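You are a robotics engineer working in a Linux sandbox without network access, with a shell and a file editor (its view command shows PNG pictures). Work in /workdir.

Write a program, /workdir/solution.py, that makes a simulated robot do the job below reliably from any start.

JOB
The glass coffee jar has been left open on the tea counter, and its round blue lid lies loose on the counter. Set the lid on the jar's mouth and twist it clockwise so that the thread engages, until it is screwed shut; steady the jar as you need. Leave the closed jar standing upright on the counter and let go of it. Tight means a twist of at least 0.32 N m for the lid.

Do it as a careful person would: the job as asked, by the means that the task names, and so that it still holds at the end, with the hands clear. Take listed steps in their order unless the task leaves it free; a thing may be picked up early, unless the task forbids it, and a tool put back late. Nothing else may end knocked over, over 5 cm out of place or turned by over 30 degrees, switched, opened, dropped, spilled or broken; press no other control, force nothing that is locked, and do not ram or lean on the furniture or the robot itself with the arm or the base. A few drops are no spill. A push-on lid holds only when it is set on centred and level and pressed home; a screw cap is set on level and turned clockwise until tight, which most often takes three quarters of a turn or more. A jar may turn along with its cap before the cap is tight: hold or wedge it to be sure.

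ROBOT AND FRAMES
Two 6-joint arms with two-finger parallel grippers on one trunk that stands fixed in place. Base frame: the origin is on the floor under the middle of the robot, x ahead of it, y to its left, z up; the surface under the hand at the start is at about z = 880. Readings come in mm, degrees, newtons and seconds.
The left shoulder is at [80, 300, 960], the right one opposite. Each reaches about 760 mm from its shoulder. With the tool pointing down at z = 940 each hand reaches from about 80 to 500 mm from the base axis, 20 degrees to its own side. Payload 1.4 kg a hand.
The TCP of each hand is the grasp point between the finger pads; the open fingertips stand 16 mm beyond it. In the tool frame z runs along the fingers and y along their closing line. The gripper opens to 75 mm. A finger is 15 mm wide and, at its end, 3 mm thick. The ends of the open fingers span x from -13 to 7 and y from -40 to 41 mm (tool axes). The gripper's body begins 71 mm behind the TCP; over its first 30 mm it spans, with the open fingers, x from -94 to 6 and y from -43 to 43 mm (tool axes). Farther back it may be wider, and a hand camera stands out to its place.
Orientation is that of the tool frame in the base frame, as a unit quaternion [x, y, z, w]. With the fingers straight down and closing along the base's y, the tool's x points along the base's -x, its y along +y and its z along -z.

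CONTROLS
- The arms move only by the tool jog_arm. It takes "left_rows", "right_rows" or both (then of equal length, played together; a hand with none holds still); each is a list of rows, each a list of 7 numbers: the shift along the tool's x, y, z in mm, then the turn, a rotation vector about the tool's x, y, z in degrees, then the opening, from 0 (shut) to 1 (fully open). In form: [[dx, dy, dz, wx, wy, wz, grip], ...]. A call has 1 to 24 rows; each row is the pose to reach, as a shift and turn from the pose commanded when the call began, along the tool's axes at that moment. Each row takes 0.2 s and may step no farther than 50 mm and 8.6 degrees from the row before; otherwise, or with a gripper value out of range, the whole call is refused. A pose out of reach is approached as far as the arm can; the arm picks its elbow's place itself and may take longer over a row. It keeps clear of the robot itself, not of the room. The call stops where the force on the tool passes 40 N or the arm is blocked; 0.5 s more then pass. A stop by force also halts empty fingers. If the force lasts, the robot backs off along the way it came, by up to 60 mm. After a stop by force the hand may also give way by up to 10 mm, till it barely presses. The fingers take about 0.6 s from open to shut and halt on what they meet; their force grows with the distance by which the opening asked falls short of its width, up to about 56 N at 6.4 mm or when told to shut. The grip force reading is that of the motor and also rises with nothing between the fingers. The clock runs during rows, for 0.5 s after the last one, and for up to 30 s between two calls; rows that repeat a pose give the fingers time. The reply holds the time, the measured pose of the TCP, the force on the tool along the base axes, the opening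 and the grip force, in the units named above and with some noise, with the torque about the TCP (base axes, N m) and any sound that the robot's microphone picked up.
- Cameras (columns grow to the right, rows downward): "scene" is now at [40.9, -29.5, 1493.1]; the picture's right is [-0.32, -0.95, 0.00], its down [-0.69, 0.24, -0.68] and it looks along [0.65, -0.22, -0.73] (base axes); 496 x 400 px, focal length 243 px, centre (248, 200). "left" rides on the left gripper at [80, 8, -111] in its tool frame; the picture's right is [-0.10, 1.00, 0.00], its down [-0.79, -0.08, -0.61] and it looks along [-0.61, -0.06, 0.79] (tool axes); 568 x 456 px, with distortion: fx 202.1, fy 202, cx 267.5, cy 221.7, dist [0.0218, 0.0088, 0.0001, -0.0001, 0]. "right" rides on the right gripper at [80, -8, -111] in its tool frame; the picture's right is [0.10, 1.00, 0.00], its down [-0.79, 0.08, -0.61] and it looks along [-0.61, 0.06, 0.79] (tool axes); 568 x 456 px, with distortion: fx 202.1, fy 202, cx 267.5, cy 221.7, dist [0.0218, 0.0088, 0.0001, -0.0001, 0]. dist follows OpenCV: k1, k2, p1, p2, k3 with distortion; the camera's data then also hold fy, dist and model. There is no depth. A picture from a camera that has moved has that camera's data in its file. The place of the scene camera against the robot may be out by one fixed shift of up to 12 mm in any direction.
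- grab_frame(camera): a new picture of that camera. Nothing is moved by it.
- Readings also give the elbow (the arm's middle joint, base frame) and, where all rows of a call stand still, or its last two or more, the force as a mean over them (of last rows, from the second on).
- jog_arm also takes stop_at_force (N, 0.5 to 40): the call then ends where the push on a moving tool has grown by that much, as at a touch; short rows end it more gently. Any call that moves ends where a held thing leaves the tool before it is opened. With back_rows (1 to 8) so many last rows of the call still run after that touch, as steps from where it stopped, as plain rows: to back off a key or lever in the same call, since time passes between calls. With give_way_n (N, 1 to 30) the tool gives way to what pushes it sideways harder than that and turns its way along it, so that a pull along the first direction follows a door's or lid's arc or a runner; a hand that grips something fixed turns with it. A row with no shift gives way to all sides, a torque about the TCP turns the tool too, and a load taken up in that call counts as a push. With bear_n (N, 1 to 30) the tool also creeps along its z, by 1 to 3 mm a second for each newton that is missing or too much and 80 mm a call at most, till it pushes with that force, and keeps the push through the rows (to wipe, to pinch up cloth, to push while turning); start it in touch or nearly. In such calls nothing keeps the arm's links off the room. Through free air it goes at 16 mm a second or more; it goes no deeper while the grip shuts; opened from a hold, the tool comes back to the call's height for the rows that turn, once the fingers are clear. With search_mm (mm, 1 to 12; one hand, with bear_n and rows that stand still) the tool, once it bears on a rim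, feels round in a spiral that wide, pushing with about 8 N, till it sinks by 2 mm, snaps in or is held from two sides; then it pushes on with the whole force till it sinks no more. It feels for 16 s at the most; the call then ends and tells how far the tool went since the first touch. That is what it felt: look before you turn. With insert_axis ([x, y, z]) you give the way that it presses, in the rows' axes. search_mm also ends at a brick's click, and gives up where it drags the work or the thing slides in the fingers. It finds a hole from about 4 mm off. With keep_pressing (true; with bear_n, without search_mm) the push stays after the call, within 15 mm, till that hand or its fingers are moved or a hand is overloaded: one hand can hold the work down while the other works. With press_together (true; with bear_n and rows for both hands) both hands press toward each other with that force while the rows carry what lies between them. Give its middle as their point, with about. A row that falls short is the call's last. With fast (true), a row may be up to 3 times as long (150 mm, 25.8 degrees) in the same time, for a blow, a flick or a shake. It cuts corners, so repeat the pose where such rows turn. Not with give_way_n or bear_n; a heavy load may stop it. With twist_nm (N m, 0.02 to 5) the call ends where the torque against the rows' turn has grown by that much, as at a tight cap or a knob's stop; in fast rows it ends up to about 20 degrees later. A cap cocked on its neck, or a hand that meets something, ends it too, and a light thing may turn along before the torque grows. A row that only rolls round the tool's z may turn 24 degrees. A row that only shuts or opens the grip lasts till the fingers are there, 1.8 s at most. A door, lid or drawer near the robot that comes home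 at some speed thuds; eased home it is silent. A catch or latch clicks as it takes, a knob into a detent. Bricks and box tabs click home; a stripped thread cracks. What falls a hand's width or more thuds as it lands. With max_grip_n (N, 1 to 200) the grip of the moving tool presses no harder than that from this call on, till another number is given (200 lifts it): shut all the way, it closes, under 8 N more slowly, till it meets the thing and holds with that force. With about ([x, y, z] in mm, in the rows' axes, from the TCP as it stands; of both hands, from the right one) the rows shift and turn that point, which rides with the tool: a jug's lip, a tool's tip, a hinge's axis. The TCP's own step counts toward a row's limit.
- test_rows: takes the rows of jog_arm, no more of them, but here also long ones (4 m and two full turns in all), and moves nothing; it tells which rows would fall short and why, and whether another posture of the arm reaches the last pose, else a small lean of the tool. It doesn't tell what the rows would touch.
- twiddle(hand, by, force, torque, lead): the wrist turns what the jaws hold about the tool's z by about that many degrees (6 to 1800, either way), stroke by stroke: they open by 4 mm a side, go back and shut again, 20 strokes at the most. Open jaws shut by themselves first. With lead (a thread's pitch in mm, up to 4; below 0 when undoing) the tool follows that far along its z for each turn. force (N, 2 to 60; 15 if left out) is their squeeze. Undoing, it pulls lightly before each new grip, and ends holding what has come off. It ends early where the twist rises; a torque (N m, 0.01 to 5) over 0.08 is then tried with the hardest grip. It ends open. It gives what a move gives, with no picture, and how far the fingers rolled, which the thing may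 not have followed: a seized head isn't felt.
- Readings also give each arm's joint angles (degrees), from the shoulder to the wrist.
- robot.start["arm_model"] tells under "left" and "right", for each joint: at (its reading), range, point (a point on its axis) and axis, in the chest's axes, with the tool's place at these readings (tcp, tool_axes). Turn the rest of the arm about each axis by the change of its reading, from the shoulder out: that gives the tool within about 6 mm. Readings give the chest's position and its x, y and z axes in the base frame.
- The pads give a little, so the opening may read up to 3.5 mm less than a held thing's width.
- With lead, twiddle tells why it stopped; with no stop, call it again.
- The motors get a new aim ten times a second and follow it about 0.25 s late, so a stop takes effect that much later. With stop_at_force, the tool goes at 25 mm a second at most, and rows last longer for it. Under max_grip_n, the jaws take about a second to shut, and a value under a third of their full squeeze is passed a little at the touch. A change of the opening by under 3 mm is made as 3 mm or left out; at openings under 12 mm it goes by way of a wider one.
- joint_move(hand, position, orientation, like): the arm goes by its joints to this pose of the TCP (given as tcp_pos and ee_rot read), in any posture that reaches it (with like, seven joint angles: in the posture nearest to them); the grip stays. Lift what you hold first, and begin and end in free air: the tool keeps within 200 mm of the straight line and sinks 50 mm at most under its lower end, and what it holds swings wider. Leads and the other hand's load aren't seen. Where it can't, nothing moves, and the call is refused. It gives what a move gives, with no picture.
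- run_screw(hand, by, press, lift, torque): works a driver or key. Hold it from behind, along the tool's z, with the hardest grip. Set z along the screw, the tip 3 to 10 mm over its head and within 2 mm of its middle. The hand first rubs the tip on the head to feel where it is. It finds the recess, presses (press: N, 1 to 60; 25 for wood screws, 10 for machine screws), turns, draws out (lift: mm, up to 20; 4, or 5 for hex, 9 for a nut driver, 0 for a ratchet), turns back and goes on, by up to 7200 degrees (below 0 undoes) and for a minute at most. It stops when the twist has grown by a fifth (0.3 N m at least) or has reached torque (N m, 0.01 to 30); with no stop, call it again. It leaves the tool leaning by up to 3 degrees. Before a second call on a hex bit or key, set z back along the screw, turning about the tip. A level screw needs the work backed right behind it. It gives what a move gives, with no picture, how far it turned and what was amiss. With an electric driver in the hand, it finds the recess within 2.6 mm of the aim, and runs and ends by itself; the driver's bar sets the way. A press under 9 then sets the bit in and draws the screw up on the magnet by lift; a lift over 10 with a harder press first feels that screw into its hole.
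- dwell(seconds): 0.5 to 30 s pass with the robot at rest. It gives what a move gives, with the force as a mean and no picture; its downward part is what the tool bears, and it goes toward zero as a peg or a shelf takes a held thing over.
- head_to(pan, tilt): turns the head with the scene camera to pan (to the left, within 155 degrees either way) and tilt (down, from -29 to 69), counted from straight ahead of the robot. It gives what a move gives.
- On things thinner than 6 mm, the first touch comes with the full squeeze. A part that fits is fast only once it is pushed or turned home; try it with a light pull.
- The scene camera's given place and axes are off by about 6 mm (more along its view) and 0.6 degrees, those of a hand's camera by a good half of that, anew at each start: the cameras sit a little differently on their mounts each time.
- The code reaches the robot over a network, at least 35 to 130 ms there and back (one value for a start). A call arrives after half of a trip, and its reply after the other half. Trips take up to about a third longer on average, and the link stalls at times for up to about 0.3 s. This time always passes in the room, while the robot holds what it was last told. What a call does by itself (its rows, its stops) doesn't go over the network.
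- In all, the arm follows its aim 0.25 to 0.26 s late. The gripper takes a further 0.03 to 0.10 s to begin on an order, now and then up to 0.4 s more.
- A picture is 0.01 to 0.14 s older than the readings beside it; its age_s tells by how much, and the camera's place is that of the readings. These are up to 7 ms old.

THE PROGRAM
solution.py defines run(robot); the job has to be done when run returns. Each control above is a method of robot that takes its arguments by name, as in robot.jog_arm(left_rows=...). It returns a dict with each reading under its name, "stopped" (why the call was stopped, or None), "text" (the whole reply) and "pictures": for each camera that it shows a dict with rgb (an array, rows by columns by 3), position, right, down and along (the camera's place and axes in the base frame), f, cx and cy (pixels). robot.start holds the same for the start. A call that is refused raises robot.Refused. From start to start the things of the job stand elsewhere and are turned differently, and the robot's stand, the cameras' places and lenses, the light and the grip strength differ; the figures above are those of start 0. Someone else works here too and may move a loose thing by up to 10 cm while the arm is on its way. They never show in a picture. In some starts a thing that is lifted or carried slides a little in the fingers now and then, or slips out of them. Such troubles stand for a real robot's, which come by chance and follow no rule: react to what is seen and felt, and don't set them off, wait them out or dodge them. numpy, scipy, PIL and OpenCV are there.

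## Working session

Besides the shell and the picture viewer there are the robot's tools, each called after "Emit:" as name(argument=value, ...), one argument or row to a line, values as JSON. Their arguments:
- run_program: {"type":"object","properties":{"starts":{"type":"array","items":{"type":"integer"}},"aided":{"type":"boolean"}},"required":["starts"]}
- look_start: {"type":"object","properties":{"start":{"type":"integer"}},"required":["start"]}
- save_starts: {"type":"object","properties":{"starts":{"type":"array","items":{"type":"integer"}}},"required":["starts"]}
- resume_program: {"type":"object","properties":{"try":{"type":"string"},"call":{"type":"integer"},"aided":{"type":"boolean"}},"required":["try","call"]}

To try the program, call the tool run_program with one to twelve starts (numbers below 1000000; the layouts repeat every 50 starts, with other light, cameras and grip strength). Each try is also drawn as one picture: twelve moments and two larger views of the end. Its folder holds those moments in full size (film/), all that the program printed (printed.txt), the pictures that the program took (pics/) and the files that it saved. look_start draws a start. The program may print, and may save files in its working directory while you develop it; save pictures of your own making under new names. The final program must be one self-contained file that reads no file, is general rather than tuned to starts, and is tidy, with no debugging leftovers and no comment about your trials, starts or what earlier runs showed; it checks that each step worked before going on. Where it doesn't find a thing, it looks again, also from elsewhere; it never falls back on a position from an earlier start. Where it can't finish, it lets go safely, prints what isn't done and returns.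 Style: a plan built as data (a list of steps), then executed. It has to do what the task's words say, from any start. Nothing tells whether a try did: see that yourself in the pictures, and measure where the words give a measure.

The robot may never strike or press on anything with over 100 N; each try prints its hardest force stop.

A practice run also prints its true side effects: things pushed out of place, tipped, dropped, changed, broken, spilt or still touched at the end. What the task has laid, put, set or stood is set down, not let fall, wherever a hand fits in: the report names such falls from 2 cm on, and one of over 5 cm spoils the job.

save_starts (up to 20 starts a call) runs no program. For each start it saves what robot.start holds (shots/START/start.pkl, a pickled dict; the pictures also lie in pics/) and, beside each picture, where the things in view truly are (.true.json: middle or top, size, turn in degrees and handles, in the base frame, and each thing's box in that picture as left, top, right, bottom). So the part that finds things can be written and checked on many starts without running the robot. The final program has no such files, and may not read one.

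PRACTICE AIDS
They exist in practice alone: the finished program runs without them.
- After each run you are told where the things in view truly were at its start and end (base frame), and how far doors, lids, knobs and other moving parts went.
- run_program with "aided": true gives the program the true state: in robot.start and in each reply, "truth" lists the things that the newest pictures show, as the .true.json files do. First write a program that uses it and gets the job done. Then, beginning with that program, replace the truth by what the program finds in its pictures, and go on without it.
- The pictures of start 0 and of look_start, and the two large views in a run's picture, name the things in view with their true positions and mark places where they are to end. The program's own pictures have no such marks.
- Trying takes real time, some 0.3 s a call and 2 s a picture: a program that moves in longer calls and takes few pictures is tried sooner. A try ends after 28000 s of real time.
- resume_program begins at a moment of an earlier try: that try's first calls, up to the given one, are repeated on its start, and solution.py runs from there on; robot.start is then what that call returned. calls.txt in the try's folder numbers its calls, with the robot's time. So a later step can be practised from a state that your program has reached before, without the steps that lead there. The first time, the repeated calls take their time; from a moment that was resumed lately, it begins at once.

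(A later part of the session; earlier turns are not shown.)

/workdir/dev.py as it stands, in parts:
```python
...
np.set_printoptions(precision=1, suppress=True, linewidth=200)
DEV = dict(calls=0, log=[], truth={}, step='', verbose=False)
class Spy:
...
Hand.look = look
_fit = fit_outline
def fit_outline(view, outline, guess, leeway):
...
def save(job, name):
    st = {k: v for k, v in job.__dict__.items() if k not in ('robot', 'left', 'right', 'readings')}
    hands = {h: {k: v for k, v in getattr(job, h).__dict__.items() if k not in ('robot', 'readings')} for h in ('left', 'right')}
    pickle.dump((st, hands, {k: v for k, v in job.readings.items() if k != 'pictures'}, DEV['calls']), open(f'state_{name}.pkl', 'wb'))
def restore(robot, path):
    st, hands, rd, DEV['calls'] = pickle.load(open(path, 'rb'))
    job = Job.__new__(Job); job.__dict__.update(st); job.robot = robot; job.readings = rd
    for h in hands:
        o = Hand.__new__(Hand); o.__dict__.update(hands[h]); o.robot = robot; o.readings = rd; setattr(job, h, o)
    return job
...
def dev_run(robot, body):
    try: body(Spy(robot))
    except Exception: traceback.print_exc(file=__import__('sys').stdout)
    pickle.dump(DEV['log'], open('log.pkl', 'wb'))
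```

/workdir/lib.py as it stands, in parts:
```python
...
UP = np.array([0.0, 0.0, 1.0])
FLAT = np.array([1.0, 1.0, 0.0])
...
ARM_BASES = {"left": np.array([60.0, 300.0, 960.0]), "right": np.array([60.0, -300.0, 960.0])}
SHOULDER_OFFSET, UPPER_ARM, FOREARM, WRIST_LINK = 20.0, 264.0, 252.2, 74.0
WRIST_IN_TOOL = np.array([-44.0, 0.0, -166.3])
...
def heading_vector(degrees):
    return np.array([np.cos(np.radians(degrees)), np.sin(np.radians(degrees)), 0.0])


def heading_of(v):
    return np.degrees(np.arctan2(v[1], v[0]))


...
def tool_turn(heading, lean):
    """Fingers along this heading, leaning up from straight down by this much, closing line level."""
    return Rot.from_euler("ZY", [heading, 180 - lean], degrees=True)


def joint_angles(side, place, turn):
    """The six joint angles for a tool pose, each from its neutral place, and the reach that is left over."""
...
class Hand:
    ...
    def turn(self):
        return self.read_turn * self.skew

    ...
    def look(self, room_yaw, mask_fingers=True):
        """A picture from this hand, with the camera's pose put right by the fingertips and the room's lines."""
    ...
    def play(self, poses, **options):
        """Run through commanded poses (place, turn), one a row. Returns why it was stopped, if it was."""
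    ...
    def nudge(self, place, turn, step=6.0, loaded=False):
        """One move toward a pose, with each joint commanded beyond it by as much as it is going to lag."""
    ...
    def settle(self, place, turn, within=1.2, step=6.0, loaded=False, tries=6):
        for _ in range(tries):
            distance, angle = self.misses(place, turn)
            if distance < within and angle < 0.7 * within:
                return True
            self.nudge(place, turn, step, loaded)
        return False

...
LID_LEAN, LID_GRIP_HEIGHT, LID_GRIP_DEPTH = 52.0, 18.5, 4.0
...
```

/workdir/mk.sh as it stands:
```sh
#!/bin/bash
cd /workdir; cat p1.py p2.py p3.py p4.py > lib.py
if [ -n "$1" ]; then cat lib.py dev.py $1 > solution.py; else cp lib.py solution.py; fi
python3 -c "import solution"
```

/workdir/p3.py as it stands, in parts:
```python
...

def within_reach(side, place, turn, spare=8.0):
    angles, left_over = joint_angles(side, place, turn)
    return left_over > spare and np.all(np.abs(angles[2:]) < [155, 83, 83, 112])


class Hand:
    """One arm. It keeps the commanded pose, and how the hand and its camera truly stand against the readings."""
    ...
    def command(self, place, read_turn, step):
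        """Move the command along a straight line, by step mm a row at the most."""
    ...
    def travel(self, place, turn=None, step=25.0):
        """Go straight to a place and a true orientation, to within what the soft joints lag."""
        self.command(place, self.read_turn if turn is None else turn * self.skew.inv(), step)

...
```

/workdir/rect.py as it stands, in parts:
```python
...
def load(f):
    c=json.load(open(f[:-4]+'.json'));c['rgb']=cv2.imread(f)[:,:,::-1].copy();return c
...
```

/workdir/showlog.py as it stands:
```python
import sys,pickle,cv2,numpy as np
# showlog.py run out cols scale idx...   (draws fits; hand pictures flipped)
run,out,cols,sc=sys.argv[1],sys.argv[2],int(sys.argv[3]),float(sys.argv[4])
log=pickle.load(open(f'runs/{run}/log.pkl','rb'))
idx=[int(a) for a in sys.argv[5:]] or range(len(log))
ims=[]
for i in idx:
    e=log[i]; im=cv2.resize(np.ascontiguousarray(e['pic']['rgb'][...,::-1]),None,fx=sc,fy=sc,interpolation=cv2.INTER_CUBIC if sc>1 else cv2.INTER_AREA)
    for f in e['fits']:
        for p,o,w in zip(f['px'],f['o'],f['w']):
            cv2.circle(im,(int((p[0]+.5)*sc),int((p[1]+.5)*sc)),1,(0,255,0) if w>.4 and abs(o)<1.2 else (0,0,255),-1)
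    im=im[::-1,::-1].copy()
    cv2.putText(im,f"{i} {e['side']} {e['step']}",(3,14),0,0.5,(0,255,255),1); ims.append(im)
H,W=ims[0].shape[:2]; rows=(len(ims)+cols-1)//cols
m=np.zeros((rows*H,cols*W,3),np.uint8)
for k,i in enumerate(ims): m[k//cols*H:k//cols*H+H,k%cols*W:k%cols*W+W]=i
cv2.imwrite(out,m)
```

```bash
cd /workdir && cat runs/012_start0/printed.txt | cut -c1-230 | head -34
```

```text
up h -29.8 off [2.8 3.4 1.1] dyaw 20.8 t 1 tcp [ 554.7   22.6 1117.9] J [28.6 32.   0.  47.7 43.6 88.3  2.1] spare 23 F [-2.7, 0.6, -1.9] C [-0.0, 0.0, 960.1] [1.0, 0.0, 0.0] [538.6, 18.0, 945.8]
r480 h -10.3 off [-0.  0.  2.] dyaw 21.3 t 0 tcp [ 532.1  215.7 1088. ] J [ 9.4  8.2  0.  86.6 29.8 88.8  2.9] spare 101 F [2.9, -1.3, 3.4] C [-0.0, 0.0, 960.1] [1.0, 0.0, 0.0] [538.6, 18.0, 945.8]
r520 h -10.1 off [-0.2 -0.3  3. ] dyaw 21.1 t 1 tcp [ 570.3  209.  1091. ] J [ 9.5 16.5  0.  76.4 30.7 88.8  2.9] spare 75 F [-8.3, 0.6, -6.3] C [-0.0, 0.0, 960.1] [1.0, 0.0, 0.0] [538.6, 18.0, 945.8]
r560 h -10.1 off [-0.1 -0.3  2.7] dyaw 21.1 t 1 tcp [ 609.2  202.  1092.3] J [ 9.5 26.7  0.  62.  34.8 88.9  3. ] spare 45 F [-10.0, 1.5, -5.9] C [-0.0, 0.0, 960.1] [1.0, 0.0, 0.0] [538.6, 18.0, 945.8]
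r540 h -10.2 off [-0.2 -0.2  1.6] dyaw 21.2 t 1 tcp [ 592.3  204.9 1080.4] J [ 9.5 23.1  0.  68.7 33.6 88.9  2.9] spare 58 F [6.5, -1.7, 2.9] C [-0.0, 0.0, 960.1] [1.0, 0.0, 0.0] [538.6, 18.0, 945.8]
r546 h -10.1 off [0.2 0.  3. ] dyaw 21.1 t 1 tcp [ 594.9  204.7 1090. ] J [ 9.5 23.1  0.  67.2 33.7 88.9  2.9] spare 55 F [-10.0, 0.5, -4.8] C [-0.0, 0.0, 960.1] [1.0, 0.0, 0.0] [538.6, 18.0, 945.8]
r552 h -10.1 off [-0.1  0.4  2.3] dyaw 21.1 t 1 tcp [ 602.2  203.3 1091.7] J [ 9.6 24.7  0.  65.  33.9 88.9  3. ] spare 51 F [-6.9, 0.3, -3.3] C [-0.0, 0.0, 960.1] [1.0, 0.0, 0.0] [538.5, 18.0, 945.8]
r558 h -10.1 off [0.4 0.  2.5] dyaw 21.1 t 1 tcp [ 607.7  202.7 1092.5] J [ 9.5 26.3  0.  62.5 34.8 88.8  2.9] spare 46 F [-8.9, 0.4, -5.8] C [-0.0, 0.0, 960.1] [1.0, 0.0, 0.0] [538.5, 18.0, 945.8]
r564 h -10.1 off [0.1 0.9 2.1] dyaw 21.1 t 1 tcp [ 614.   200.8 1091.9] J [ 9.6 28.1  0.  59.9 35.6 88.9  3. ] spare 41 F [-10.6, 1.2, -6.3] C [-0.0, 0.0, 960.1] [1.0, 0.0, 0.0] [538.5, 18.0, 945.8]
r570 h -10.1 off [0.3 0.6 2.6] dyaw 21.1 t 1 tcp [ 619.8  200.1 1092.4] J [ 9.6 29.8  0.  57.1 36.6 88.9  3. ] spare 37 F [-8.8, 0.7, -4.7] C [-0.0, 0.0, 960.1] [1.0, 0.0, 0.0] [538.5, 18.0, 945.8]
r576 h -10.1 off [-0.2  0.6  2.1] dyaw 21.1 t 1 tcp [ 626.3  199.1 1092.9] J [ 9.6 31.8  0.  54.1 37.7 88.9  3. ] spare 31 F [-7.9, 1.1, -4.3] C [-0.0, 0.0, 960.1] [1.0, 0.0, 0.0] [538.5, 18.0, 945.8]
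r582 h -10.1 off [-0.3  0.6  2.5] dyaw 21.1 t 1 tcp [ 632.4  198.1 1093.5] J [ 9.6 33.9  0.  50.6 39.  88.9  3. ] spare 26 F [-10.6, 1.1, -6.4] C [-0.0, 0.0, 960.1] [1.0, 0.0, 0.0] [538.5, 18.0, 945.8]
r588 h -10.1 off [-0.2  0.8  2. ] dyaw 21.1 t 1 tcp [ 638.3  196.9 1093. ] J [ 9.6 35.9  0.  47.4 40.2 88.9  3. ] spare 22 F [-9.1, 1.9, -6.3] C [-0.0, 0.0, 960.1] [1.0, 0.0, 0.0] [538.5, 18.0, 945.8]
r594 h -10.1 off [-0.6  0.6  1.5] dyaw 21.1 t 1 tcp [ 643.7  196.1 1093.5] J [ 9.6 38.   0.  43.8 41.6 88.9  3. ] spare 17 F [-8.9, 1.4, -4.8] C [-0.0, 0.0, 960.1] [1.0, 0.0, 0.0] [538.5, 18.0, 945.8]
r600 h -10.3 off [-0.9  3.3  0.3] dyaw 21.3 t 1 tcp [ 650.   192.4 1093.7] J [ 9.8 41.1  0.  38.4 43.9 88.9  3. ] spare 12 F [-8.6, 1.2, -5.2] C [-0.0, 0.0, 960.1] [1.0, 0.0, 0.0] [538.5, 18.0, 945.8]
r606 h -10.2 off [-2.  10.2 -0.6] dyaw 21.2 t 1 tcp [ 656.1  191.5 1093.6] J [ 9.8 44.3  0.  32.6 46.6 89.   3. ] spare 6 F [-12.7, 1.9, -6.2] C [-0.0, 0.0, 960.1] [1.0, 0.0, 0.0] [538.5, 18.0, 945.8]
r600 h -10.0 off [-1.1  5.8 -1.1] dyaw 21.0 t 1 tcp [ 653.2  195.9 1077.1] J [ 9.4 43.1  0.  37.3 45.1 88.9  3. ] spare 11 F [9.4, -1.9, 3.2] C [-0.0, 0.0, 960.1] [1.0, 0.0, 0.0] [538.5, 18.0, 945.8]
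r588 h -9.8 off [-0.3  2.9 -0.2] dyaw 20.8 t 0 tcp [ 640.4  199.8 1084.2] J [ 9.2 37.3  0.  46.2 41.3 88.8  3. ] spare 20 F [12.3, -1.5, 5.7] C [-0.0, 0.0, 960.1] [1.0, 0.0, 0.0] [538.5, 18.0, 945.8]
r576 h -9.9 off [-0.1  3.   1.2] dyaw 20.9 t 1 tcp [ 629.2  201.7 1080.8] J [ 9.2 33.8  0.  52.3 39.2 88.8  3. ] spare 29 F [9.4, -1.7, 5.6] C [-0.0, 0.0, 960.1] [1.0, 0.0, 0.0] [538.5, 18.0, 945.8]
r564 h -9.9 off [-0.2  2.9  1.3] dyaw 20.9 t 1 tcp [ 617.3  203.8 1082.7] J [ 9.2 29.8  0.  58.5 36.9 88.8  2.9] spare 38 F [10.7, -1.9, 4.8] C [-0.0, 0.0, 960.1] [1.0, 0.0, 0.0] [538.5, 18.0, 945.8]
r552 h -9.9 off [0.6 3.1 1. ] dyaw 20.9 t 1 tcp [ 605.5  205.6 1082. ] J [ 9.2 26.5  0.  63.5 35.3 88.8  2.9] spare 48 F [6.6, -1.0, 2.2] C [-0.0, 0.0, 960.1] [1.0, 0.0, 0.0] [538.5, 18.0, 945.8]
r540 h -9.9 off [0.9 2.9 1.9] dyaw 20.9 t 1 tcp [ 593.2  207.8 1083.1] J [ 9.2 23.1  0.  68.2 33.7 88.8  2.9] spare 58 F [8.4, -0.6, 3.6] C [-0.0, 0.0, 960.1] [1.0, 0.0, 0.0] [538.5, 18.0, 945.8]
r528 h -9.9 off [0.4 3.2 1.3] dyaw 20.9 t 1 tcp [ 581.7  209.5 1082.7] J [ 9.2 20.2  0.  72.4 32.6 88.8  2.9] spare 66 F [6.8, 0.1, 3.7] C [-0.0, 0.0, 960.1] [1.0, 0.0, 0.0] [538.5, 18.0, 945.8]
r480 h -9.9 off [-0.5  3.1  1.8] dyaw 20.9 t 0 tcp [533.6 217.6 956.2] J [  9.2  11.5   0.  112.8   0.5  88.8   2.9] spare 181 F [5.6, -0.9, 0.7] C [-0.0, 0.0, 960.1] [1.0, 0.0, 0.0] [538.5, 18.0, 945.8]
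r520 h -9.9 off [0.2 2.4 3. ] dyaw 20.9 t 1 tcp [571.9 211.3 962. ] J [  9.2  18.6   0.  103.4   1.5  88.8   2.9] spare 150 F [-6.0, 1.7, -1.7] C [-0.0, 0.0, 960.1] [1.0, 0.0, 0.0] [538.5, 18.0, 945.8]
r560 h -9.9 off [0.4 3.8 2.4] dyaw 20.9 t 1 tcp [610.7 203.9 962.6] J [ 9.3 26.8  0.  91.7  5.  88.8  3. ] spare 114 F [-7.4, 1.5, -1.1] C [-0.0, 0.0, 960.1] [1.0, 0.0, 0.0] [538.5, 18.0, 945.8]
r606 h -10.0 off [1.  4.4 2.3] dyaw 21.0 t 1 tcp [656.1 196.3 963.7] J [ 9.3 37.1  0.  75.2 11.1 88.9  3. ] spare 72 F [-7.4, 1.2, -2.7] C [-0.0, 0.0, 960.1] [1.0, 0.0, 0.0] [538.5, 18.0, 945.8]
r612 h -10.0 off [0.3 3.7 2. ] dyaw 21.0 t 1 tcp [662.8 195.  963. ] J [ 9.4 38.9  0.  72.4 12.3 88.9  3. ] spare 66 F [-9.9, 2.0, -2.3] C [-0.0, 0.0, 960.1] [1.0, 0.0, 0.0] [538.5, 18.0, 945.8]
r618 h -10.0 off [0.5 3.6 2.3] dyaw 21.0 t 1 tcp [668.6 194.1 963.7] J [ 9.4 40.3  0.  69.9 13.3 88.9  3. ] spare 61 F [-9.2, 1.3, -2.6] C [-0.0, 0.0, 960.1] [1.0, 0.0, 0.0] [538.5, 18.0, 945.8]
r624 h -9.9 off [-0.1  4.6  2.2] dyaw 20.9 t 1 tcp [674.2 193.1 963.8] J [ 9.4 41.8  0.  67.4 14.3 88.9  3. ] spare 55 F [-9.6, 1.8, -1.6] C [-0.0, 0.0, 960.1] [1.0, 0.0, 0.0] [538.5, 18.0, 945.8]
r630 h -10.0 off [0.8 3.5 1.8] dyaw 21.0 t 1 tcp [680.3 192.2 964.2] J [ 9.4 43.6  0.  64.3 15.6 88.9  3. ] spare 49 F [-9.1, 1.7, -1.7] C [-0.0, 0.0, 960.1] [1.0, 0.0, 0.0] [538.5, 18.0, 945.8]
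r636 h -10.0 off [0.3 3.5 2.2] dyaw 21.0 t 1 tcp [686.8 191.2 963.8] J [ 9.3 45.4  0.  61.2 16.8 88.9  3. ] spare 44 F [-9.4, 1.5, -1.9] C [-0.0, 0.0, 960.1] [1.0, 0.0, 0.0] [538.5, 18.0, 945.8]
r642 h -9.9 off [0.5 3.5 1.7] dyaw 20.9 t 2 tcp [692.6 190.2 965.3] J [ 9.4 47.1  0.  58.  18.3 88.9  3. ] spare 38 F [-9.4, 1.7, -3.0] C [-0.0, 0.0, 960.1] [1.0, 0.0, 0.0] [538.5, 18.0, 945.8]
r648 h -10.0 off [0.7 3.8 1.8] dyaw 21.0 t 1 tcp [698.4 188.9 965.2] J [ 9.4 49.1  0.  54.4 20.  88.9  3. ] spare 32 F [-12.6, 2.3, -2.8] C [-0.0, 0.0, 960.1] [1.0, 0.0, 0.0] [538.5, 18.0, 945.8]
```

```bash
cd /workdir
cat > x9.py <<'EOF'
def T(n): return np.array(DEV['truth'][n]['centre'])
def body(robot):
    job=restore(robot,'/workdir/runs/008_start0/state_aligned.pkl')
    r,l=job.right,job.left
    c=l.place+LID_GRIP_DEPTH*heading_vector(job.lid_heading)
    h=-5; turn=tool_turn(h,LID_LEAN)
    l.settle(c-4*heading_vector(h),turn)
    for k in range(2):
        l.look(job.room_yaw)
        d=(T('coffee jar')-T('lid'))*FLAT
        l.settle(l.place+d,turn,within=0.8)
    DEV['verbose']=True
    p=l.place
    for k in range(1,4):
        l.nudge(p-4*k*UP,turn,step=3.0,loaded=k>1)
    l.play([(l.aim-k*3*UP,l.aim_turn) for k in range(1,6)])
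    print('aim-place',l.aim-l.place)
    c=l.place+LID_GRIP_DEPTH*heading_vector(h)
    a0,t0=l.aim,l.aim_turn
    for k in range(1,11):
        poses=[]
        for d in (5*k-2.5,5*k):
            R=Rot.from_euler('z',-d,degrees=True); poses.append((R.apply(p-c)*FLAT+c+a0-p+(p-c)*UP,R*t0))
        l.play(poses)
        print('      ',job.readings['right_finger_gap'],job.readings['right_moment'],heading_of(l.turn.apply(UP)))
    l.look(job.room_yaw)
    save(job,'tw'); print('tw',DEV['calls'])
def run(robot): dev_run(robot,body)
EOF
./mk.sh x9.py
```

```text
(no output)
```

Emit:
resume_program(
  try="008_start0",
  call=117,
  aided=true,
)

```text
start 0: the program ran to its end; ended at 166 s after 31 calls; force stops 0; side effects: coffee jar is still touched; coffee jar/cap is still touched; picture: runs/013_start0/film.png
truly, at the start (base frame, mm): coffee jar middle [550.0, -88.0, 961.0], turned -63.0 degrees; lid middle [590.0, 23.0, 893.0], turned -7.0 degrees; tea counter drawer 1 middle [664.0, -167.0, 710.0], slid to 0.0 (shut 0.0, open 391.0); microwave door middle [371.0, -700.0, 1021.0], turned to 0.0 degrees (shut 0.0, open 100.0); kettle switch middle [780.0, 486.0, 918.0], turned to 0.0 degrees (shut 0.0, open 14.0); mug middle [849.0, -250.0, 927.0], turned -42.0 degrees
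truly, at the end (base frame, mm): coffee jar middle [561.0, 24.0, 961.0], turned -44.0 degrees; lid middle [565.0, 22.0, 1059.0], turned -34.0 degrees; tea counter drawer 1 middle [664.0, -167.0, 710.0], slid to 0.0 (shut 0.0, open 391.0); mug middle [866.0, -111.0, 927.0], turned -10.0 degrees; mug middle [883.0, 28.0, 927.0], turned -94.0 degrees; mug middle [849.0, -250.0, 927.0], turned -42.0 degrees
truly, parts that move: tea counter drawer 1 slides from 0 (shut) to 391 (open) mm: 0 at the start, 0 to 0 on the way, 0 at the end; microwave door turns from 0 (shut) to 100 (open) degrees: 0 at the start, 0 to 0 on the way, 0 at the end; kettle switch turns from 0 (shut) to 14 (open) degrees: 0 at the start, 0 to 0 on the way, 0 at the end
9, 1096.3] F [5.5, -4.5, 4.4] M [0.04, 0.05, 0.02] 64.0 jar [561, 24, 961] y-45 t0 lid [562, 24, 1078] y16 t1
   jog 135 left 3 [556.8, 20.5, 1083.4] F [-5.5, 4.4, -4.8] M [-0.01, -0.07, 0.04] 64.0 jar [561, 24, 961] y-45 t0 lid [562, 24, 1066] y16 t1
   jog 136 left 1 [558.6, 18.8, 1081.5] F [9.0, -7.5, 5.2] M [0.03, 0.07, 0.0] 64.0 jar [561, 24, 961] y-45 t0 lid [564, 23, 1062] y16 t0
   jog 137 left 5 [559.0, 19.0, 1075.4] F [6.8, -5.5, 5.4] M [0.04, 0.14, -0.02] 64.0 jar [561, 24, 961] y-45 t0 lid [564, 22, 1057] y16 t1
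aim-place [-1.1  1.1 -1.7]
   jog 138 left 2 [558.8, 17.2, 1075.0] F [0.0, -0.6, 0.8] M [-0.04, 0.01, 0.05] 64.0 jar [561, 24, 961] y-45 t0 lid [564, 20, 1057] y11 t1
       73.9 [0.02, -0.08, -0.07] -9.903916222550773
   jog 139 left 2 [558.1, 16.2, 1075.3] F [3.9, -3.8, 2.8] M [0.05, 0.09, 0.07] 64.0 jar [561, 24, 961] y-45 t0 lid [563, 18, 1057] y6 t1
       73.7 [-0.12, 0.0, -0.03] -15.433846034369918
   jog 140 left 2 [559.3, 16.8, 1075.6] F [0.6, -2.4, 0.8] M [-0.04, -0.04, 0.07] 64.0 jar [561, 24, 962] y-45 t0 lid [564, 18, 1057] y1 t2
       73.7 [-0.11, -0.07, -0.1] -20.166519973967198
   jog 141 left 2 [558.3, 16.6, 1075.7] F [1.3, -1.7, 0.6] M [-0.07, -0.02, 0.05] 64.0 jar [561, 24, 962] y-45 t0 lid [564, 18, 1057] y-4 t2
       73.7 [-0.1, -0.04, -0.11] -25.11145568912339
   jog 142 left 2 [558.3, 16.9, 1076.0] F [1.5, -2.3, 0.4] M [0.02, 0.11, 0.1] 64.0 jar [561, 24, 961] y-44 t0 lid [564, 18, 1057] y-9 t2
       73.7 [-0.06, -0.06, -0.04] -30.52472284787867
   jog 143 left 2 [557.1, 17.8, 1076.2] F [-7.7, 2.5, -5.3] M [-0.11, -0.1, 0.03] 64.0 jar [561, 24, 961] y-44 t0 lid [562, 18, 1058] y-14 t3
       73.7 [-0.06, -0.03, -0.03] -35.99610374783833
   jog 144 left 2 [557.1, 22.0, 1076.2] F [-8.1, 3.0, -4.9] M [-0.02, -0.09, 0.12] 64.0 jar [561, 24, 961] y-44 t0 lid [563, 22, 1058] y-19 t3
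       73.7 [0.02, -0.07, -0.05] -39.89066207865071
   jog 145 left 2 [558.1, 22.6, 1077.5] F [-0.2, -0.1, 0.2] M [0.01, 0.05, 0.08] 64.0 jar [561, 24, 962] y-44 t0 lid [564, 23, 1059] y-23 t3
       73.7 [-0.01, -0.09, -0.02] -44.724569102786184
   jog 146 left 2 [559.0, 22.5, 1076.6] F [-10.1, 2.9, -4.7] M [-0.05, -0.11, 0.06] 64.0 jar [561, 24, 961] y-44 t0 lid [564, 22, 1059] y-29 t3
       73.7 [-0.02, -0.05, -0.05] -49.93247536154052
   jog 147 left 2 [559.9, 22.7, 1076.7] F [-8.0, 2.5, -4.7] M [-0.01, -0.07, 0.06] 64.0 jar [561, 24, 961] y-44 t0 lid [565, 22, 1059] y-34 t4
       73.7 [0.03, -0.08, -0.03] -54.91290068317136
tw 148
```

```bash
cd /workdir && cat > x10.py <<'EOF'
def T(n): return np.array(DEV['truth'][n]['centre'])
def body(robot):
    job=restore(robot,'/workdir/runs/008_start0/state_aligned.pkl')
    r,l=job.right,job.left
    DEV['verbose']=True
    h=job.lid_heading; turn=tool_turn(h,LID_LEAN)
    p=l.place
    for k in range(1,4):
        l.nudge(p-4*k*UP,turn,step=3.0,loaded=k>1)
    down=[float(x) for x in l.turn.inv().apply(-UP)]
    print(l.play([(l.aim,l.aim_turn)]*3,bear_n=4,search_mm=4,insert_axis=down))
    print(job.readings['text'])
    l.look(job.room_yaw)
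    save(job,'tw'); print('tw',DEV['calls'])
def run(robot): dev_run(robot,body)
EOF
./mk.sh x10.py
```

```text
(no output)
```

Emit:
resume_program(
  try="008_start0",
  call=117,
  aided=true,
)

```text
start 0: the program ran to its end; ended at 156 s after 5 calls; force stops 0; side effects: coffee jar is still touched; coffee jar/cap is still touched; picture: runs/014_start0/film.png
truly, at the start (base frame, mm): coffee jar middle [550.0, -88.0, 961.0], turned -63.0 degrees; lid middle [590.0, 23.0, 893.0], turned -7.0 degrees; tea counter drawer 1 middle [664.0, -167.0, 710.0], slid to 0.0 (shut 0.0, open 391.0); microwave door middle [371.0, -700.0, 1021.0], turned to 0.0 degrees (shut 0.0, open 100.0); kettle switch middle [780.0, 486.0, 918.0], turned to 0.0 degrees (shut 0.0, open 14.0); mug middle [849.0, -250.0, 927.0], turned -42.0 degrees
truly, at the end (base frame, mm): coffee jar middle [563.0, 22.0, 961.0], turned -44.0 degrees; lid middle [558.0, 25.0, 1052.0], turned -11.0 degrees; tea counter drawer 1 middle [664.0, -167.0, 710.0], slid to 0.0 (shut 0.0, open 391.0); mug middle [866.0, -111.0, 927.0], turned -10.0 degrees; mug middle [883.0, 28.0, 927.0], turned -94.0 degrees; mug middle [849.0, -250.0, 927.0], turned -42.0 degrees
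truly, parts that move: tea counter drawer 1 slides from 0 (shut) to 391 (open) mm: 0 at the start, 0 to 0 on the way, 0 at the end; microwave door turns from 0 (shut) to 100 (open) degrees: 0 at the start, 0 to 0 on the way, 0 at the end; kettle switch turns from 0 (shut) to 14 (open) degrees: 0 at the start, 0 to 0 on the way, 0 at the end
   jog 118 left 2 [554.6, 20.8, 1083.2] F [7.5, -4.8, 4.0] M [-0.01, 0.0, -0.03] 64.0 jar [561, 24, 961] y-45 t0 lid [561, 24, 1064] y-9 t0
   jog 119 left 1 [555.5, 21.9, 1079.8] F [4.9, -3.8, 2.2] M [0.01, 0.06, 0.04] 64.0 jar [561, 24, 961] y-45 t0 lid [561, 24, 1061] y-9 t0
   jog 120 left 2 [555.6, 21.8, 1075.8] F [7.5, -4.5, 5.4] M [0.04, 0.16, 0.02] 64.0 jar [561, 24, 961] y-45 t0 lid [561, 23, 1056] y-9 t1
   TEXT ['the left tool went since the first touch: [-3.6, 2.2, -5.4]']
   jog 121 left 3 [550.5, 26.0, 1068.4] F [-3.7, 0.2, 5.1] M [-0.08, 0.1, 0.02] 64.0 jar [563, 22, 961] y-44 t0 lid [558, 25, 1052] y-11 t13
None
time_s: 156.2
left_tcp_pos: [550.5, 26.0, 1068.4]
left_ee_rot: [0.206, 0.805, -0.178, 0.527]
left_force: [-3.7, 0.2, 5.1]
left_mean force: [1.65, -1.98, 6.68]
left_moment: [-0.08, 0.1, 0.02]
left_finger_gap: 64.0
left_gripper_force: 55.5
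left_joint angles: [27.5, 18.8, 0.0, 86.9, 6.8, 84.8, 2.2]
left_elbow: [152.9, 251.0, 1209.9]
right_tcp_pos: [538.9, 17.4, 946.3]
right_ee_rot: [-0.104, 0.683, 0.142, 0.709]
right_force: [3.0, 2.7, 0.2]
right_mean force: [2.75, 2.02, -0.02]
right_moment: [-0.13, -0.04, -0.09]
right_finger_gap: 73.2
right_gripper_force: 45.9
right_joint angles: [38.8, 36.4, 0.0, 117.5, -66.7, 108.8, 1.8]
right_elbow: [197.9, -189.0, 1172.0]
left joints allow a turn about the tool's z of: [120.0, -120.0]
the left tool went since the first touch: [-3.6, 2.2, -5.4]
chest position: [-0.1, 0.0, 960.1]
chest axes: [[1.0, 0.0, 0.0001], [0.0, 1.0, 0.0], [-0.0001, 0.0, 1.0]]
head pan, tilt: [-3.0, 50.1]
tw 122
```

```bash
cd /workdir && python3 showlog.py 014_start0 my/a1.png 1 2 0
```

```text
(no output)
```

View /workdir/my/a1.png

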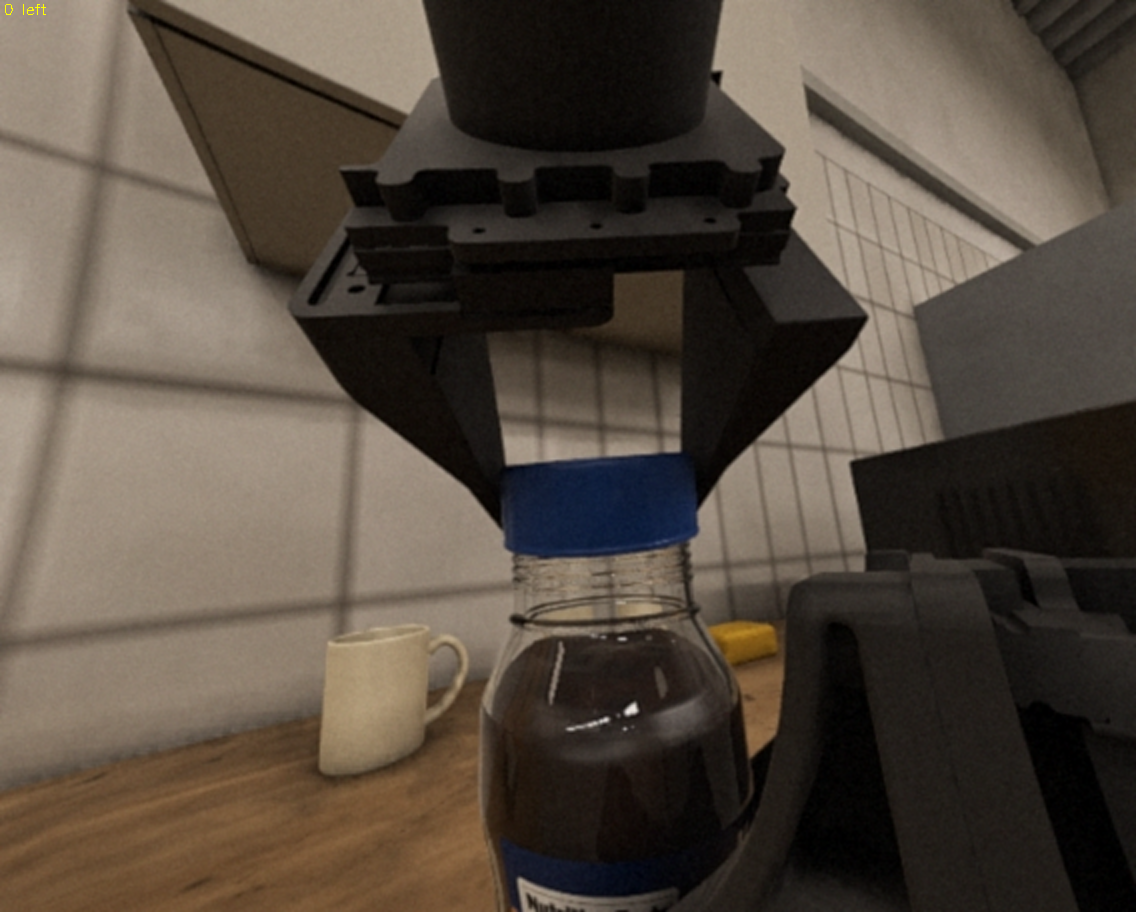

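```bash
cd /workdir
python3 - <<'EOF'
s=open('/workdir/dev.py').read()
s=s.replace("_fit = fit_outline","""_play = Hand.play
def play(self, poses, **k):
    r = _play(self, poses, **k)
    DEV['moves'].append(dict(side=self.side, call=DEV['calls'], step=DEV['step'], aim=self.aim, aim_turn=self.aim_turn.as_quat(), skew=self.skew.as_quat(),
        rd={k: v for k, v in self.readings.items() if k not in ('pictures', 'truth', 'text')}, truth=dict(DEV['truth'])))
    return r
Hand.play = play
_fit = fit_outline""")
s=s.replace("log=[], truth","log=[], moves=[], truth").replace("    pickle.dump(DEV['log'], open('log.pkl', 'wb'))","    pickle.dump(DEV['log'], open('log.pkl', 'wb')); pickle.dump(DEV['moves'], open('moves.pkl', 'wb'))")
open('/workdir/dev.py','w').write(s)
s=open('/workdir/p3.py').read()
s=s.replace("def within_reach",'''def tool_pose(side, angles):
    """The tool's place and turn at these joint angles."""
    swing, shoulder, elbow, nod, yaw, roll = np.radians(angles)
    pitch = shoulder + elbow + nod - np.radians(76.2)
    out = SHOULDER_OFFSET + UPPER_ARM * np.sin(shoulder) + FOREARM * np.sin(shoulder + elbow) + WRIST_LINK * np.cos(pitch)
    up = UPPER_ARM * np.cos(shoulder) + FOREARM * np.cos(shoulder + elbow) - WRIST_LINK * np.sin(pitch)
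    turn = Rot.from_euler("z", swing) * Rot.from_euler("YZX", [pitch, yaw, roll]) * Rot.from_euler("y", np.pi / 2)
    return ARM_BASES[side] + [out * np.cos(swing), out * np.sin(swing), up] - turn.apply(WRIST_IN_TOOL), turn


def joint_torques(side, angles, force, moment):
    """The joint torques (N m) that make the tool exert this force (N) and moment (N m)."""
    place, turn = tool_pose(side, angles)
    moved = [tool_pose(side, angles + np.degrees(1e-4) * joint) for joint in np.eye(6)]
    return np.array([(p - place) @ force / 1000 + (t * turn.inv()).as_rotvec() @ moment for p, t in moved]) / 1e-4


def within_reach''')
open('/workdir/p3.py','w').write(s)
EOF
cat > x11.py <<'EOF'
def T(n): return np.array(DEV['truth'][n]['centre'])
def body(robot):
    job=restore(robot,'/workdir/runs/008_start0/state_aligned.pkl')
    r,l=job.right,job.left
    l.travel(l.place+25*UP)
    l.travel(l.place+[-40,120,-20],tool_turn(-15,52))
    q=joint_angles('left',l.aim,l.aim_turn)[0]
    rng=np.random.default_rng(0)
    for k in range(60):
        d=rng.normal(size=6)*[1,1,1,2,3,3]*(1 if k%3 else 0.3)*(rng.random(6)<0.8)
        p,t=tool_pose('left',q+d)
        l.command(p,t,8. if k%2 else 20.)
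        l.play([(p,t)]*3)
def run(robot): dev_run(robot,body)
EOF
./mk.sh x11.py
```

```text
(no output)
```

Emit:
resume_program(
  try="008_start0",
  call=117,
  aided=true,
)

```text
start 0: the program ran to its end; ended at 273 s after 122 calls; force stops 0; side effects: coffee jar is still touched; coffee jar/cap is still touched; picture: runs/015_start0/film.png
truly, at the start (base frame, mm): coffee jar middle [550.0, -88.0, 961.0], turned -63.0 degrees; lid middle [590.0, 23.0, 893.0], turned -7.0 degrees; tea counter drawer 1 middle [664.0, -167.0, 710.0], slid to 0.0 (shut 0.0, open 391.0); microwave door middle [371.0, -700.0, 1021.0], turned to 0.0 degrees (shut 0.0, open 100.0); kettle switch middle [780.0, 486.0, 918.0], turned to 0.0 degrees (shut 0.0, open 14.0); mug middle [849.0, -250.0, 927.0], turned -42.0 degrees
truly, at the end (base frame, mm): coffee jar middle [561.0, 24.0, 961.0], turned -44.0 degrees; lid middle [510.0, 127.0, 1079.0], turned 5.0 degrees; tea counter drawer 1 middle [664.0, -167.0, 710.0], slid to 0.0 (shut 0.0, open 391.0); mug middle [866.0, -111.0, 927.0], turned -10.0 degrees; mug middle [883.0, 28.0, 927.0], turned -94.0 degrees; mug middle [849.0, -250.0, 927.0], turned -42.0 degrees
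truly, parts that move: tea counter drawer 1 slides from 0 (shut) to 391 (open) mm: 0 at the start, 0 to 0 on the way, 0 at the end; microwave door turns from 0 (shut) to 100 (open) degrees: 0 at the start, 0 to 0 on the way, 0 at the end; kettle switch turns from 0 (shut) to 14 (open) degrees: 0 at the start, 0 to 0 on the way, 0 at the end
```

```bash
cd /workdir && cat > t11.py <<'EOF'
from lib import *
import pickle,sys
np.set_printoptions(precision=2,suppress=True,linewidth=200)
M=pickle.load(open(f'runs/{sys.argv[1]}/moves.pkl','rb'))
D=[];Tq=[];Q=[];A=[]
for m in M:
    s=m['side'];rd=m['rd']
    qa=joint_angles(s,m['aim'],Rot.from_quat(m['aim_turn']))[0]; q=joint_angles(s,np.array(rd[s+'_tcp_pos']),Rot.from_quat(rd[s+'_ee_rot']))[0]
    t=joint_torques(s,q,np.array(rd[s+'_force']),np.array(rd[s+'_moment']))
    D.append(qa-q);Tq.append(t);Q.append(q);A.append(qa)
D=np.array(D);Tq=np.array(Tq);Q=np.array(Q);A=np.array(A)
for i in range(3,len(D),2): print(Q[i]-Q[i-2],'|',D[i],'|',D[i]-D[i-1],'|',Tq[i])
for j in range(6):
    k,b=np.polyfit(np.radians(D[:,j]),Tq[:,j],1); mv=(Q[3::2]-Q[1:-2:2])[:,j]; dd=D[3::2,j]
    print(j,'K',k,'b',b,'corr',np.corrcoef(D[:,j],Tq[:,j])[0,1],'lag+',dd[mv>.3].mean(),dd[mv>.3].std(),'lag-',dd[mv<-.3].mean(),dd[mv<-.3].std())
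EOF
python3 t11.py 015_start0 | tail -36
```

```text
[ 0.15 -0.78  0.06  2.91 -5.9   0.41] | [ 0.23 -0.73 -0.13  0.01 -0.1   0.41] | [-0.05  0.34 -0.   -0.    0.45  0.03] | [-0.5  -0.02 -0.89 -0.79 -0.19 -0.12]
[-0.05  0.12  0.29 -0.31 -1.55  0.7 ] | [-0.02  0.3   0.35 -0.25 -0.02  0.45] | [ 0.   -0.    0.03 -0.02 -0.    0.  ] | [-0.71 -0.71 -0.63 -0.22 -0.26 -0.11]
[ 0.06 -0.16 -1.1  -1.41  1.2  -2.34] | [ 0.04 -1.07 -0.41 -0.79  0.59 -0.23] | [0. 0. 0. 0. 0. 0.] | [-0.12  1.28  0.9   0.27 -0.07  0.03]
[-0.14 -0.16 -0.03  1.03  0.76  2.54] | [ 0.09 -0.11 -0.22  0.14  0.23  0.25] | [-0.05  0.18 -0.31  0.11 -0.05 -0.08] | [ 0.34  0.26  0.46  0.28  0.07 -0.  ]
[ 0.9  -0.02  0.13  0.1   2.83 -0.35] | [ 0.31 -0.48  0.14  0.14  0.3  -0.37] | [ 0.01  0.02 -0.02  0.   -0.    0.  ] | [-0.64  0.01 -0.69 -0.63 -0.24 -0.02]
[-0.71 -1.03  1.44  1.55 -3.66  6.39] | [-0.28 -0.55 -0.08  0.65 -0.23  0.53] | [ 0.02  0.12 -0.23  0.26 -0.08  0.08] | [-0.07  0.29 -0.39 -0.53 -0.03 -0.02]
[-0.33  0.83 -1.07 -1.01  0.55 -6.81] | [-0.07  0.39 -0.23 -0.59  0.11 -0.34] | [-0.02 -0.12  0.18 -0.16  0.04  0.  ] | [ 0.33 -0.03  0.53  0.5   0.12  0.13]
[ 0.16 -0.06  0.49 -1.12  0.09  2.49] | [ 0.04  0.17  0.4  -0.46  0.35  0.21] | [-0.09 -0.08  0.14 -0.15  0.1  -0.04] | [ 0.15 -0.53 -0.85 -0.52  0.02 -0.03]
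[-0.52 -0.11  0.14  0.22  1.93 -1.22] | [-0.27 -0.62  0.15  0.23  0.46 -0.26] | [ 0.06 -0.03  0.01  0.01 -0.05  0.03] | [ 0.19 -0.17 -1.13 -0.95  0.    0.07]
[ 0.35  0.1  -0.38 -0.56 -2.24 -0.24] | [ 0.17  0.09 -0.74 -0.54 -0.44 -0.19] | [-0.01  0.01 -0.01  0.    0.01 -0.01] | [0.01 0.64 1.31 0.92 0.03 0.07]
[-0.75 -0.03 -0.31  1.99  0.52 -1.27] | [-0.14 -0.87 -0.33  0.07 -0.18 -0.21] | [ 0.   -0.    0.03 -0.02 -0.    0.  ] | [0.27 0.63 0.32 0.   0.08 0.09]
[ 0.6   0.01  0.07 -0.18 -1.83  0.95] | [ 0.36  0.2  -0.4  -0.41 -0.38  0.3 ] | [ 0.   -0.    0.03 -0.02  0.    0.  ] | [-0.17  1.11  1.8   1.12 -0.04 -0.06]
[ 0.34  0.01 -0.34  0.17  1.52  0.11] | [ 0.15 -0.32 -0.28 -0.27  0.39  0.19] | [ 0.06 -0.04  0.05 -0.04 -0.2   0.08] | [-0.02  0.14  0.34  0.26 -0.03  0.01]
[-0.05  0.98 -0.46  2.52  5.2  -4.81] | [-0.07  0.51 -0.57  0.32  0.56 -0.14] | [ 0.01  0.02 -0.02  0.   -0.    0.  ] | [0.23 0.93 1.81 1.17 0.06 0.11]
[-0.27  0.48  1.24 -4.05 -4.96  6.62] | [-0.18  0.56 -0.55  0.31 -0.12  0.26] | [-0.09  0.12 -1.06  1.17  0.62 -0.19] | [ 0.15 -0.49 -0.45 -0.15  0.07 -0.02]
[ 0.31 -0.69 -1.15  0.74 -0.14 -0.3 ] | [ 0.14 -0.92 -0.21 -0.39  0.03 -0.16] | [ 0.  0. -0.  0.  0.  0.] | [-0.03  0.7   0.48  0.13 -0.01  0.05]
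[-0.05  0.12 -0.06  0.46  1.17 -4.68] | [ 0.19  0.11 -0.14  0.03  0.1  -0.38] | [-0.03  0.02 -0.02  0.    0.02 -0.02] | [-0.41  0.92  1.35  0.79 -0.14  0.07]
[-0.23 -0.71 -0.18  0.1   3.04  2.38] | [-0.06 -0.83  0.17 -0.51  0.34  0.49] | [-0.03 -0.07  0.11 -0.12  0.15  0.05] | [-0.23  0.25 -0.57 -0.61 -0.12 -0.09]
[ 0.26  0.02  0.27 -1.   -3.13  0.49] | [ 0.02  0.32 -0.03 -0.25  0.09  0.5 ] | [ 0.02  0.05 -0.05  0.02  0.08  0.07] | [-0.29  0.59  1.11  0.72 -0.09 -0.06]
[ 0.04  0.   -0.29 -0.82  0.11 -2.14] | [ 0.34 -0.1  -0.23 -0.7   0.11 -0.44] | [ 0.02  0.01  0.01 -0.02 -0.02  0.01] | [-0.29  0.44  1.3   0.99 -0.09  0.07]
[-0.09 -0.32 -0.44 -1.4  -0.77 -0.59] | [ 0.07 -0.71 -0.51 -0.69 -0.24 -0.23] | [-0.01  0.12  0.17 -0.01  0.01  0.1 ] | [0.29 0.93 0.55 0.14 0.08 0.05]
[ 0.03 -0.08  1.    1.99 -0.57  3.  ] | [ 0.06 -0.   -0.12  0.61  0.17  0.07] | [-0.15  0.02 -0.03  0.02  0.07  0.02] | [ 0.08 -0.48 -0.6  -0.36  0.06 -0.06]
[ 1.49  0.03  0.14  1.8   2.51 -1.66] | [ 0.13  0.37 -0.03  0.45  0.4  -0.18] | [-0.09 -0.02  0.02  0.01  0.02  0.05] | [-0.28 -0.56 -0.45 -0.17 -0.11 -0.01]
[-1.25  1.11  0.16  0.    0.28  1.61] | [-0.18  0.51  0.08 -0.3   0.11  0.29] | [-0.04  0.08 -0.12  0.11  0.14  0.01] | [ 0.4  -1.01 -0.4   0.11  0.16  0.02]
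[-0.1   0.02 -0.43 -0.64 -3.72  0.16] | [-0.25 -0.94 -0.54 -0.71 -0.02  0.13] | [-0.01 -0.03  0.05 -0.03  0.   -0.  ] | [0.51 1.22 0.8  0.2  0.18 0.  ]
[-0.17  0.07 -0.16 -1.44  2.65 -1.37] | [-0.27 -0.08 -0.38 -0.62  0.25 -0.3 ] | [-0.01 -0.12  0.22 -0.26  0.03  0.02] | [-0.01  0.53  0.59  0.34 -0.03  0.03]
[ 0.99 -0.99 -0.09  0.44 -0.98  2.1 ] | [ 0.26 -0.86  0.4  -0.   -0.14  0.39] | [-0.02 -0.04  0.26 -0.24 -0.14  0.04] | [-0.05 -0.15 -1.04 -0.88 -0.01 -0.06]
[-0.44  0.03  0.05 -0.04 -0.47  0.08] | [-0.35 -0.22  0.05  0.34  0.05  0.08] | [ 0.  0.  0.  0.  0. -0.] | [ 0.48 -0.9  -1.51 -0.95  0.17 -0.  ]
[-1.95 -0.02  0.08  0.56 -1.19 -1.07] | [-0.37  0.15  0.26 -0.22  0.06 -0.51] | [-0.03  0.02 -0.02  0.    0.02 -0.02] | [ 0.7  -0.27 -0.29 -0.15  0.27  0.09]
[-0.78 -0.08  0.19  0.48  1.18 -1.25] | [-0.25 -0.09  0.22  0.26  0.37 -0.27] | [-0.08 -0.06  0.13 -0.14  0.24 -0.08] | [ 0.74 -0.67 -1.04 -0.65  0.24  0.09]
0 K -55.06557092082737 b 0.02281958379560649 corr -0.6020398694671656 lag+ 0.2133232364633122 0.08725889884081417 lag- -0.247371332770441 0.08587650816676468
1 K -37.89761015537235 b 0.026992889984692705 corr -0.44932091870256763 lag+ 0.5449853872319596 0.0828712749064856 lag- -0.7656788255311135 0.1198890692445499
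2 K -97.11931234335758 b -0.149204940405338 corr -0.47207135086644453 lag+ 0.07629056978701006 0.2635431615581871 lag- -0.4130997609280671 0.19313614741559654
3 K -33.691589820783925 b -0.047775784874787786 corr -0.32251623165559373 lag+ 0.26644280938277265 0.2844837007539805 lag- -0.5102275353638902 0.290499848138611
4 K -3.547777962759469 b 0.008547618425235494 corr -0.15213234409461293 lag+ 0.30937369604560755 0.1954662389886746 lag- -0.11242326392123919 0.18581000665908629
5 K -9.549913921428288 b 0.00869555261858649 corr -0.7226864792023675 lag+ 0.3200900355750733 0.11102343229770296 lag- -0.28848285783315386 0.09373100807908895
```

```bash
cd /workdir && cat > t12.py <<'EOF'
from lib import *
import pickle,sys
np.set_printoptions(precision=2,suppress=True,linewidth=200)
M=pickle.load(open(f'runs/{sys.argv[1]}/moves.pkl','rb'))
R=[];Q=[];A=[];Tq=[];P=[]
for m in M:
    s=m['side'];rd=m['rd']
    qa=joint_angles(s,m['aim'],Rot.from_quat(m['aim_turn']))[0]; q=joint_angles(s,np.array(rd[s+'_tcp_pos']),Rot.from_quat(rd[s+'_ee_rot']))[0]
    R.append(np.array(rd[s+'_joint angles'])[[0,1,3,4,5,6]]);Q.append(q);A.append(qa)
    Tq.append(joint_torques(s,q,np.array(rd.get(s+'_mean force',rd[s+'_force'])),np.array(rd[s+'_moment'])))
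    P.append(m['aim']-rd[s+'_tcp_pos'])
R,Q,A,Tq,P=map(np.array,(R,Q,A,Tq,P))
S=np.sign([np.corrcoef(R[:,j],Q[:,j])[0,1] for j in range(6)]);print(S)
E=Q-R*S;print(E.mean(0),E.std(0))
Qr=R*S+E.mean(0)
D=A-Qr
for j in range(6):
    k,b=np.polyfit(np.radians(D[3::2,j]),Tq[3::2,j],1); mv=(Qr[3::2]-Qr[1:-2:2])[:,j]; dd=D[3::2,j]
    print(j,'K %.1f b %.2f corr %.2f'%(k,b,np.corrcoef(D[3::2,j],Tq[3::2,j])[0,1]),'lag+ %.2f %.2f'%(dd[mv>.3].mean(),dd[mv>.3].std()),'lag- %.2f %.2f'%(dd[mv<-.3].mean(),dd[mv<-.3].std()))
print(np.c_[D,Tq,P][3:43:2])
EOF
python3 t12.py 015_start0
```

```text
[-1.  1.  1.  1.  1. -1.]
[  0.     0.01 -13.77  -0.05 -90.    -0.  ] [0.04 0.05 0.1  0.1  0.08 0.05]
0 K -60.9 b -0.01 corr -0.88 lag+ 0.21 0.10 lag- -0.24 0.08
1 K -29.2 b 0.07 corr -0.47 lag+ 0.50 0.06 lag- -0.76 0.11
2 K -105.4 b -0.18 corr -0.74 lag+ 0.13 0.23 lag- -0.39 0.19
3 K -26.1 b -0.05 corr -0.33 lag+ 0.24 0.26 lag- -0.47 0.27
4 K -2.5 b 0.00 corr -0.13 lag+ 0.33 0.19 lag- -0.13 0.18
5 K -9.0 b 0.01 corr -0.79 lag+ 0.32 0.09 lag- -0.31 0.11
[[ 0.11 -0.49  0.06 -0.    0.5  -0.09 -0.31 -0.04 -0.86 -0.75 -0.14 -0.   -0.52  2.42  3.99]
 [-0.16 -0.57 -0.38 -0.66 -0.43 -0.37  0.21  0.96  1.04  0.52  0.09  0.08  0.13 -2.68  9.2 ]
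 [ 0.17 -0.26  0.12 -0.64  0.13  0.24 -0.38 -0.21 -0.69 -0.5  -0.14 -0.11  1.72  1.64  3.1 ]
 [-0.33 -0.39  0.4   0.2   0.17  0.25  0.33 -0.38 -1.23 -0.95  0.07 -0.04 -2.81 -1.15 -0.21]
 [ 0.07  0.66  0.12 -0.52  0.69  0.35 -0.39 -0.66 -0.41 -0.06 -0.15 -0.05  3.47  1.96 -4.7 ]
 [-0.17 -0.55  0.41  0.21  0.19 -0.12  0.35 -0.5  -1.41 -1.05  0.11  0.08 -3.21 -0.41  1.27]
 [ 0.17 -0.64 -0.59  0.11 -0.29  0.32 -0.13  0.63  0.16 -0.11 -0.04 -0.08 -0.27  1.43  8.82]
 [-0.31 -0.35 -0.63  0.3   0.04 -0.32  0.3   0.72  0.64  0.25  0.15  0.07 -1.26 -2.84  6.95]
 [ 0.33 -0.64 -0.57 -0.    0.11  0.45 -0.4   1.15  1.28  0.64 -0.16 -0.07  0.9   3.64 10.02]
 [ 0.07  0.06 -0.13  0.17 -0.06 -0.44 -0.21  0.33  0.43  0.23 -0.03  0.03  0.15 -0.18  0.26]
 [ 0.16  0.79 -0.16  0.15  0.   -0.33 -0.23 -0.97 -0.98 -0.43 -0.06  0.04  2.42  0.38 -5.1 ]
 [-0.16  0.2  -0.23  0.57  0.33  0.28  0.11  0.08  0.16  0.07  0.02  0.03 -0.87  0.2  -1.49]
 [-0.12 -0.06 -0.44 -0.14 -0.1  -0.04  0.2   0.25  0.27  0.14  0.08  0.1   0.3  -1.83  3.95]
 [-0.22  0.15 -0.44  0.2   0.2   0.32  0.26  0.73  1.19  0.72  0.07  0.03 -0.17 -1.43  1.31]
 [-0.22 -0.15 -0.23  0.43  0.2   0.33  0.19 -0.06 -0.36 -0.3   0.04 -0.05 -1.84 -0.54  1.58]
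 [ 0.1  -0.22 -0.15 -0.83  0.02 -0.31 -0.35  0.72  1.25  0.82 -0.12  0.06  2.62  0.14  5.19]
 [-0.34  0.53  0.02 -0.47  0.43 -0.27  0.38 -0.22  0.39  0.45  0.12  0.13  2.01 -2.78 -3.4 ]
 [ 0.4   0.35  0.07  0.43 -0.3   0.37 -0.4  -0.56 -0.78 -0.46 -0.09 -0.06  0.08  2.45 -4.22]
 [-0.06 -0.46 -0.1  -0.22  0.16  0.21 -0.02  0.03 -0.5  -0.41 -0.02 -0.06 -0.31  0.41  5.11]
 [-0.28 -0.45 -0.44 -0.    0.1   0.3   0.08  0.77  0.88  0.42  0.03 -0.04 -0.81 -1.86  6.75]]
```

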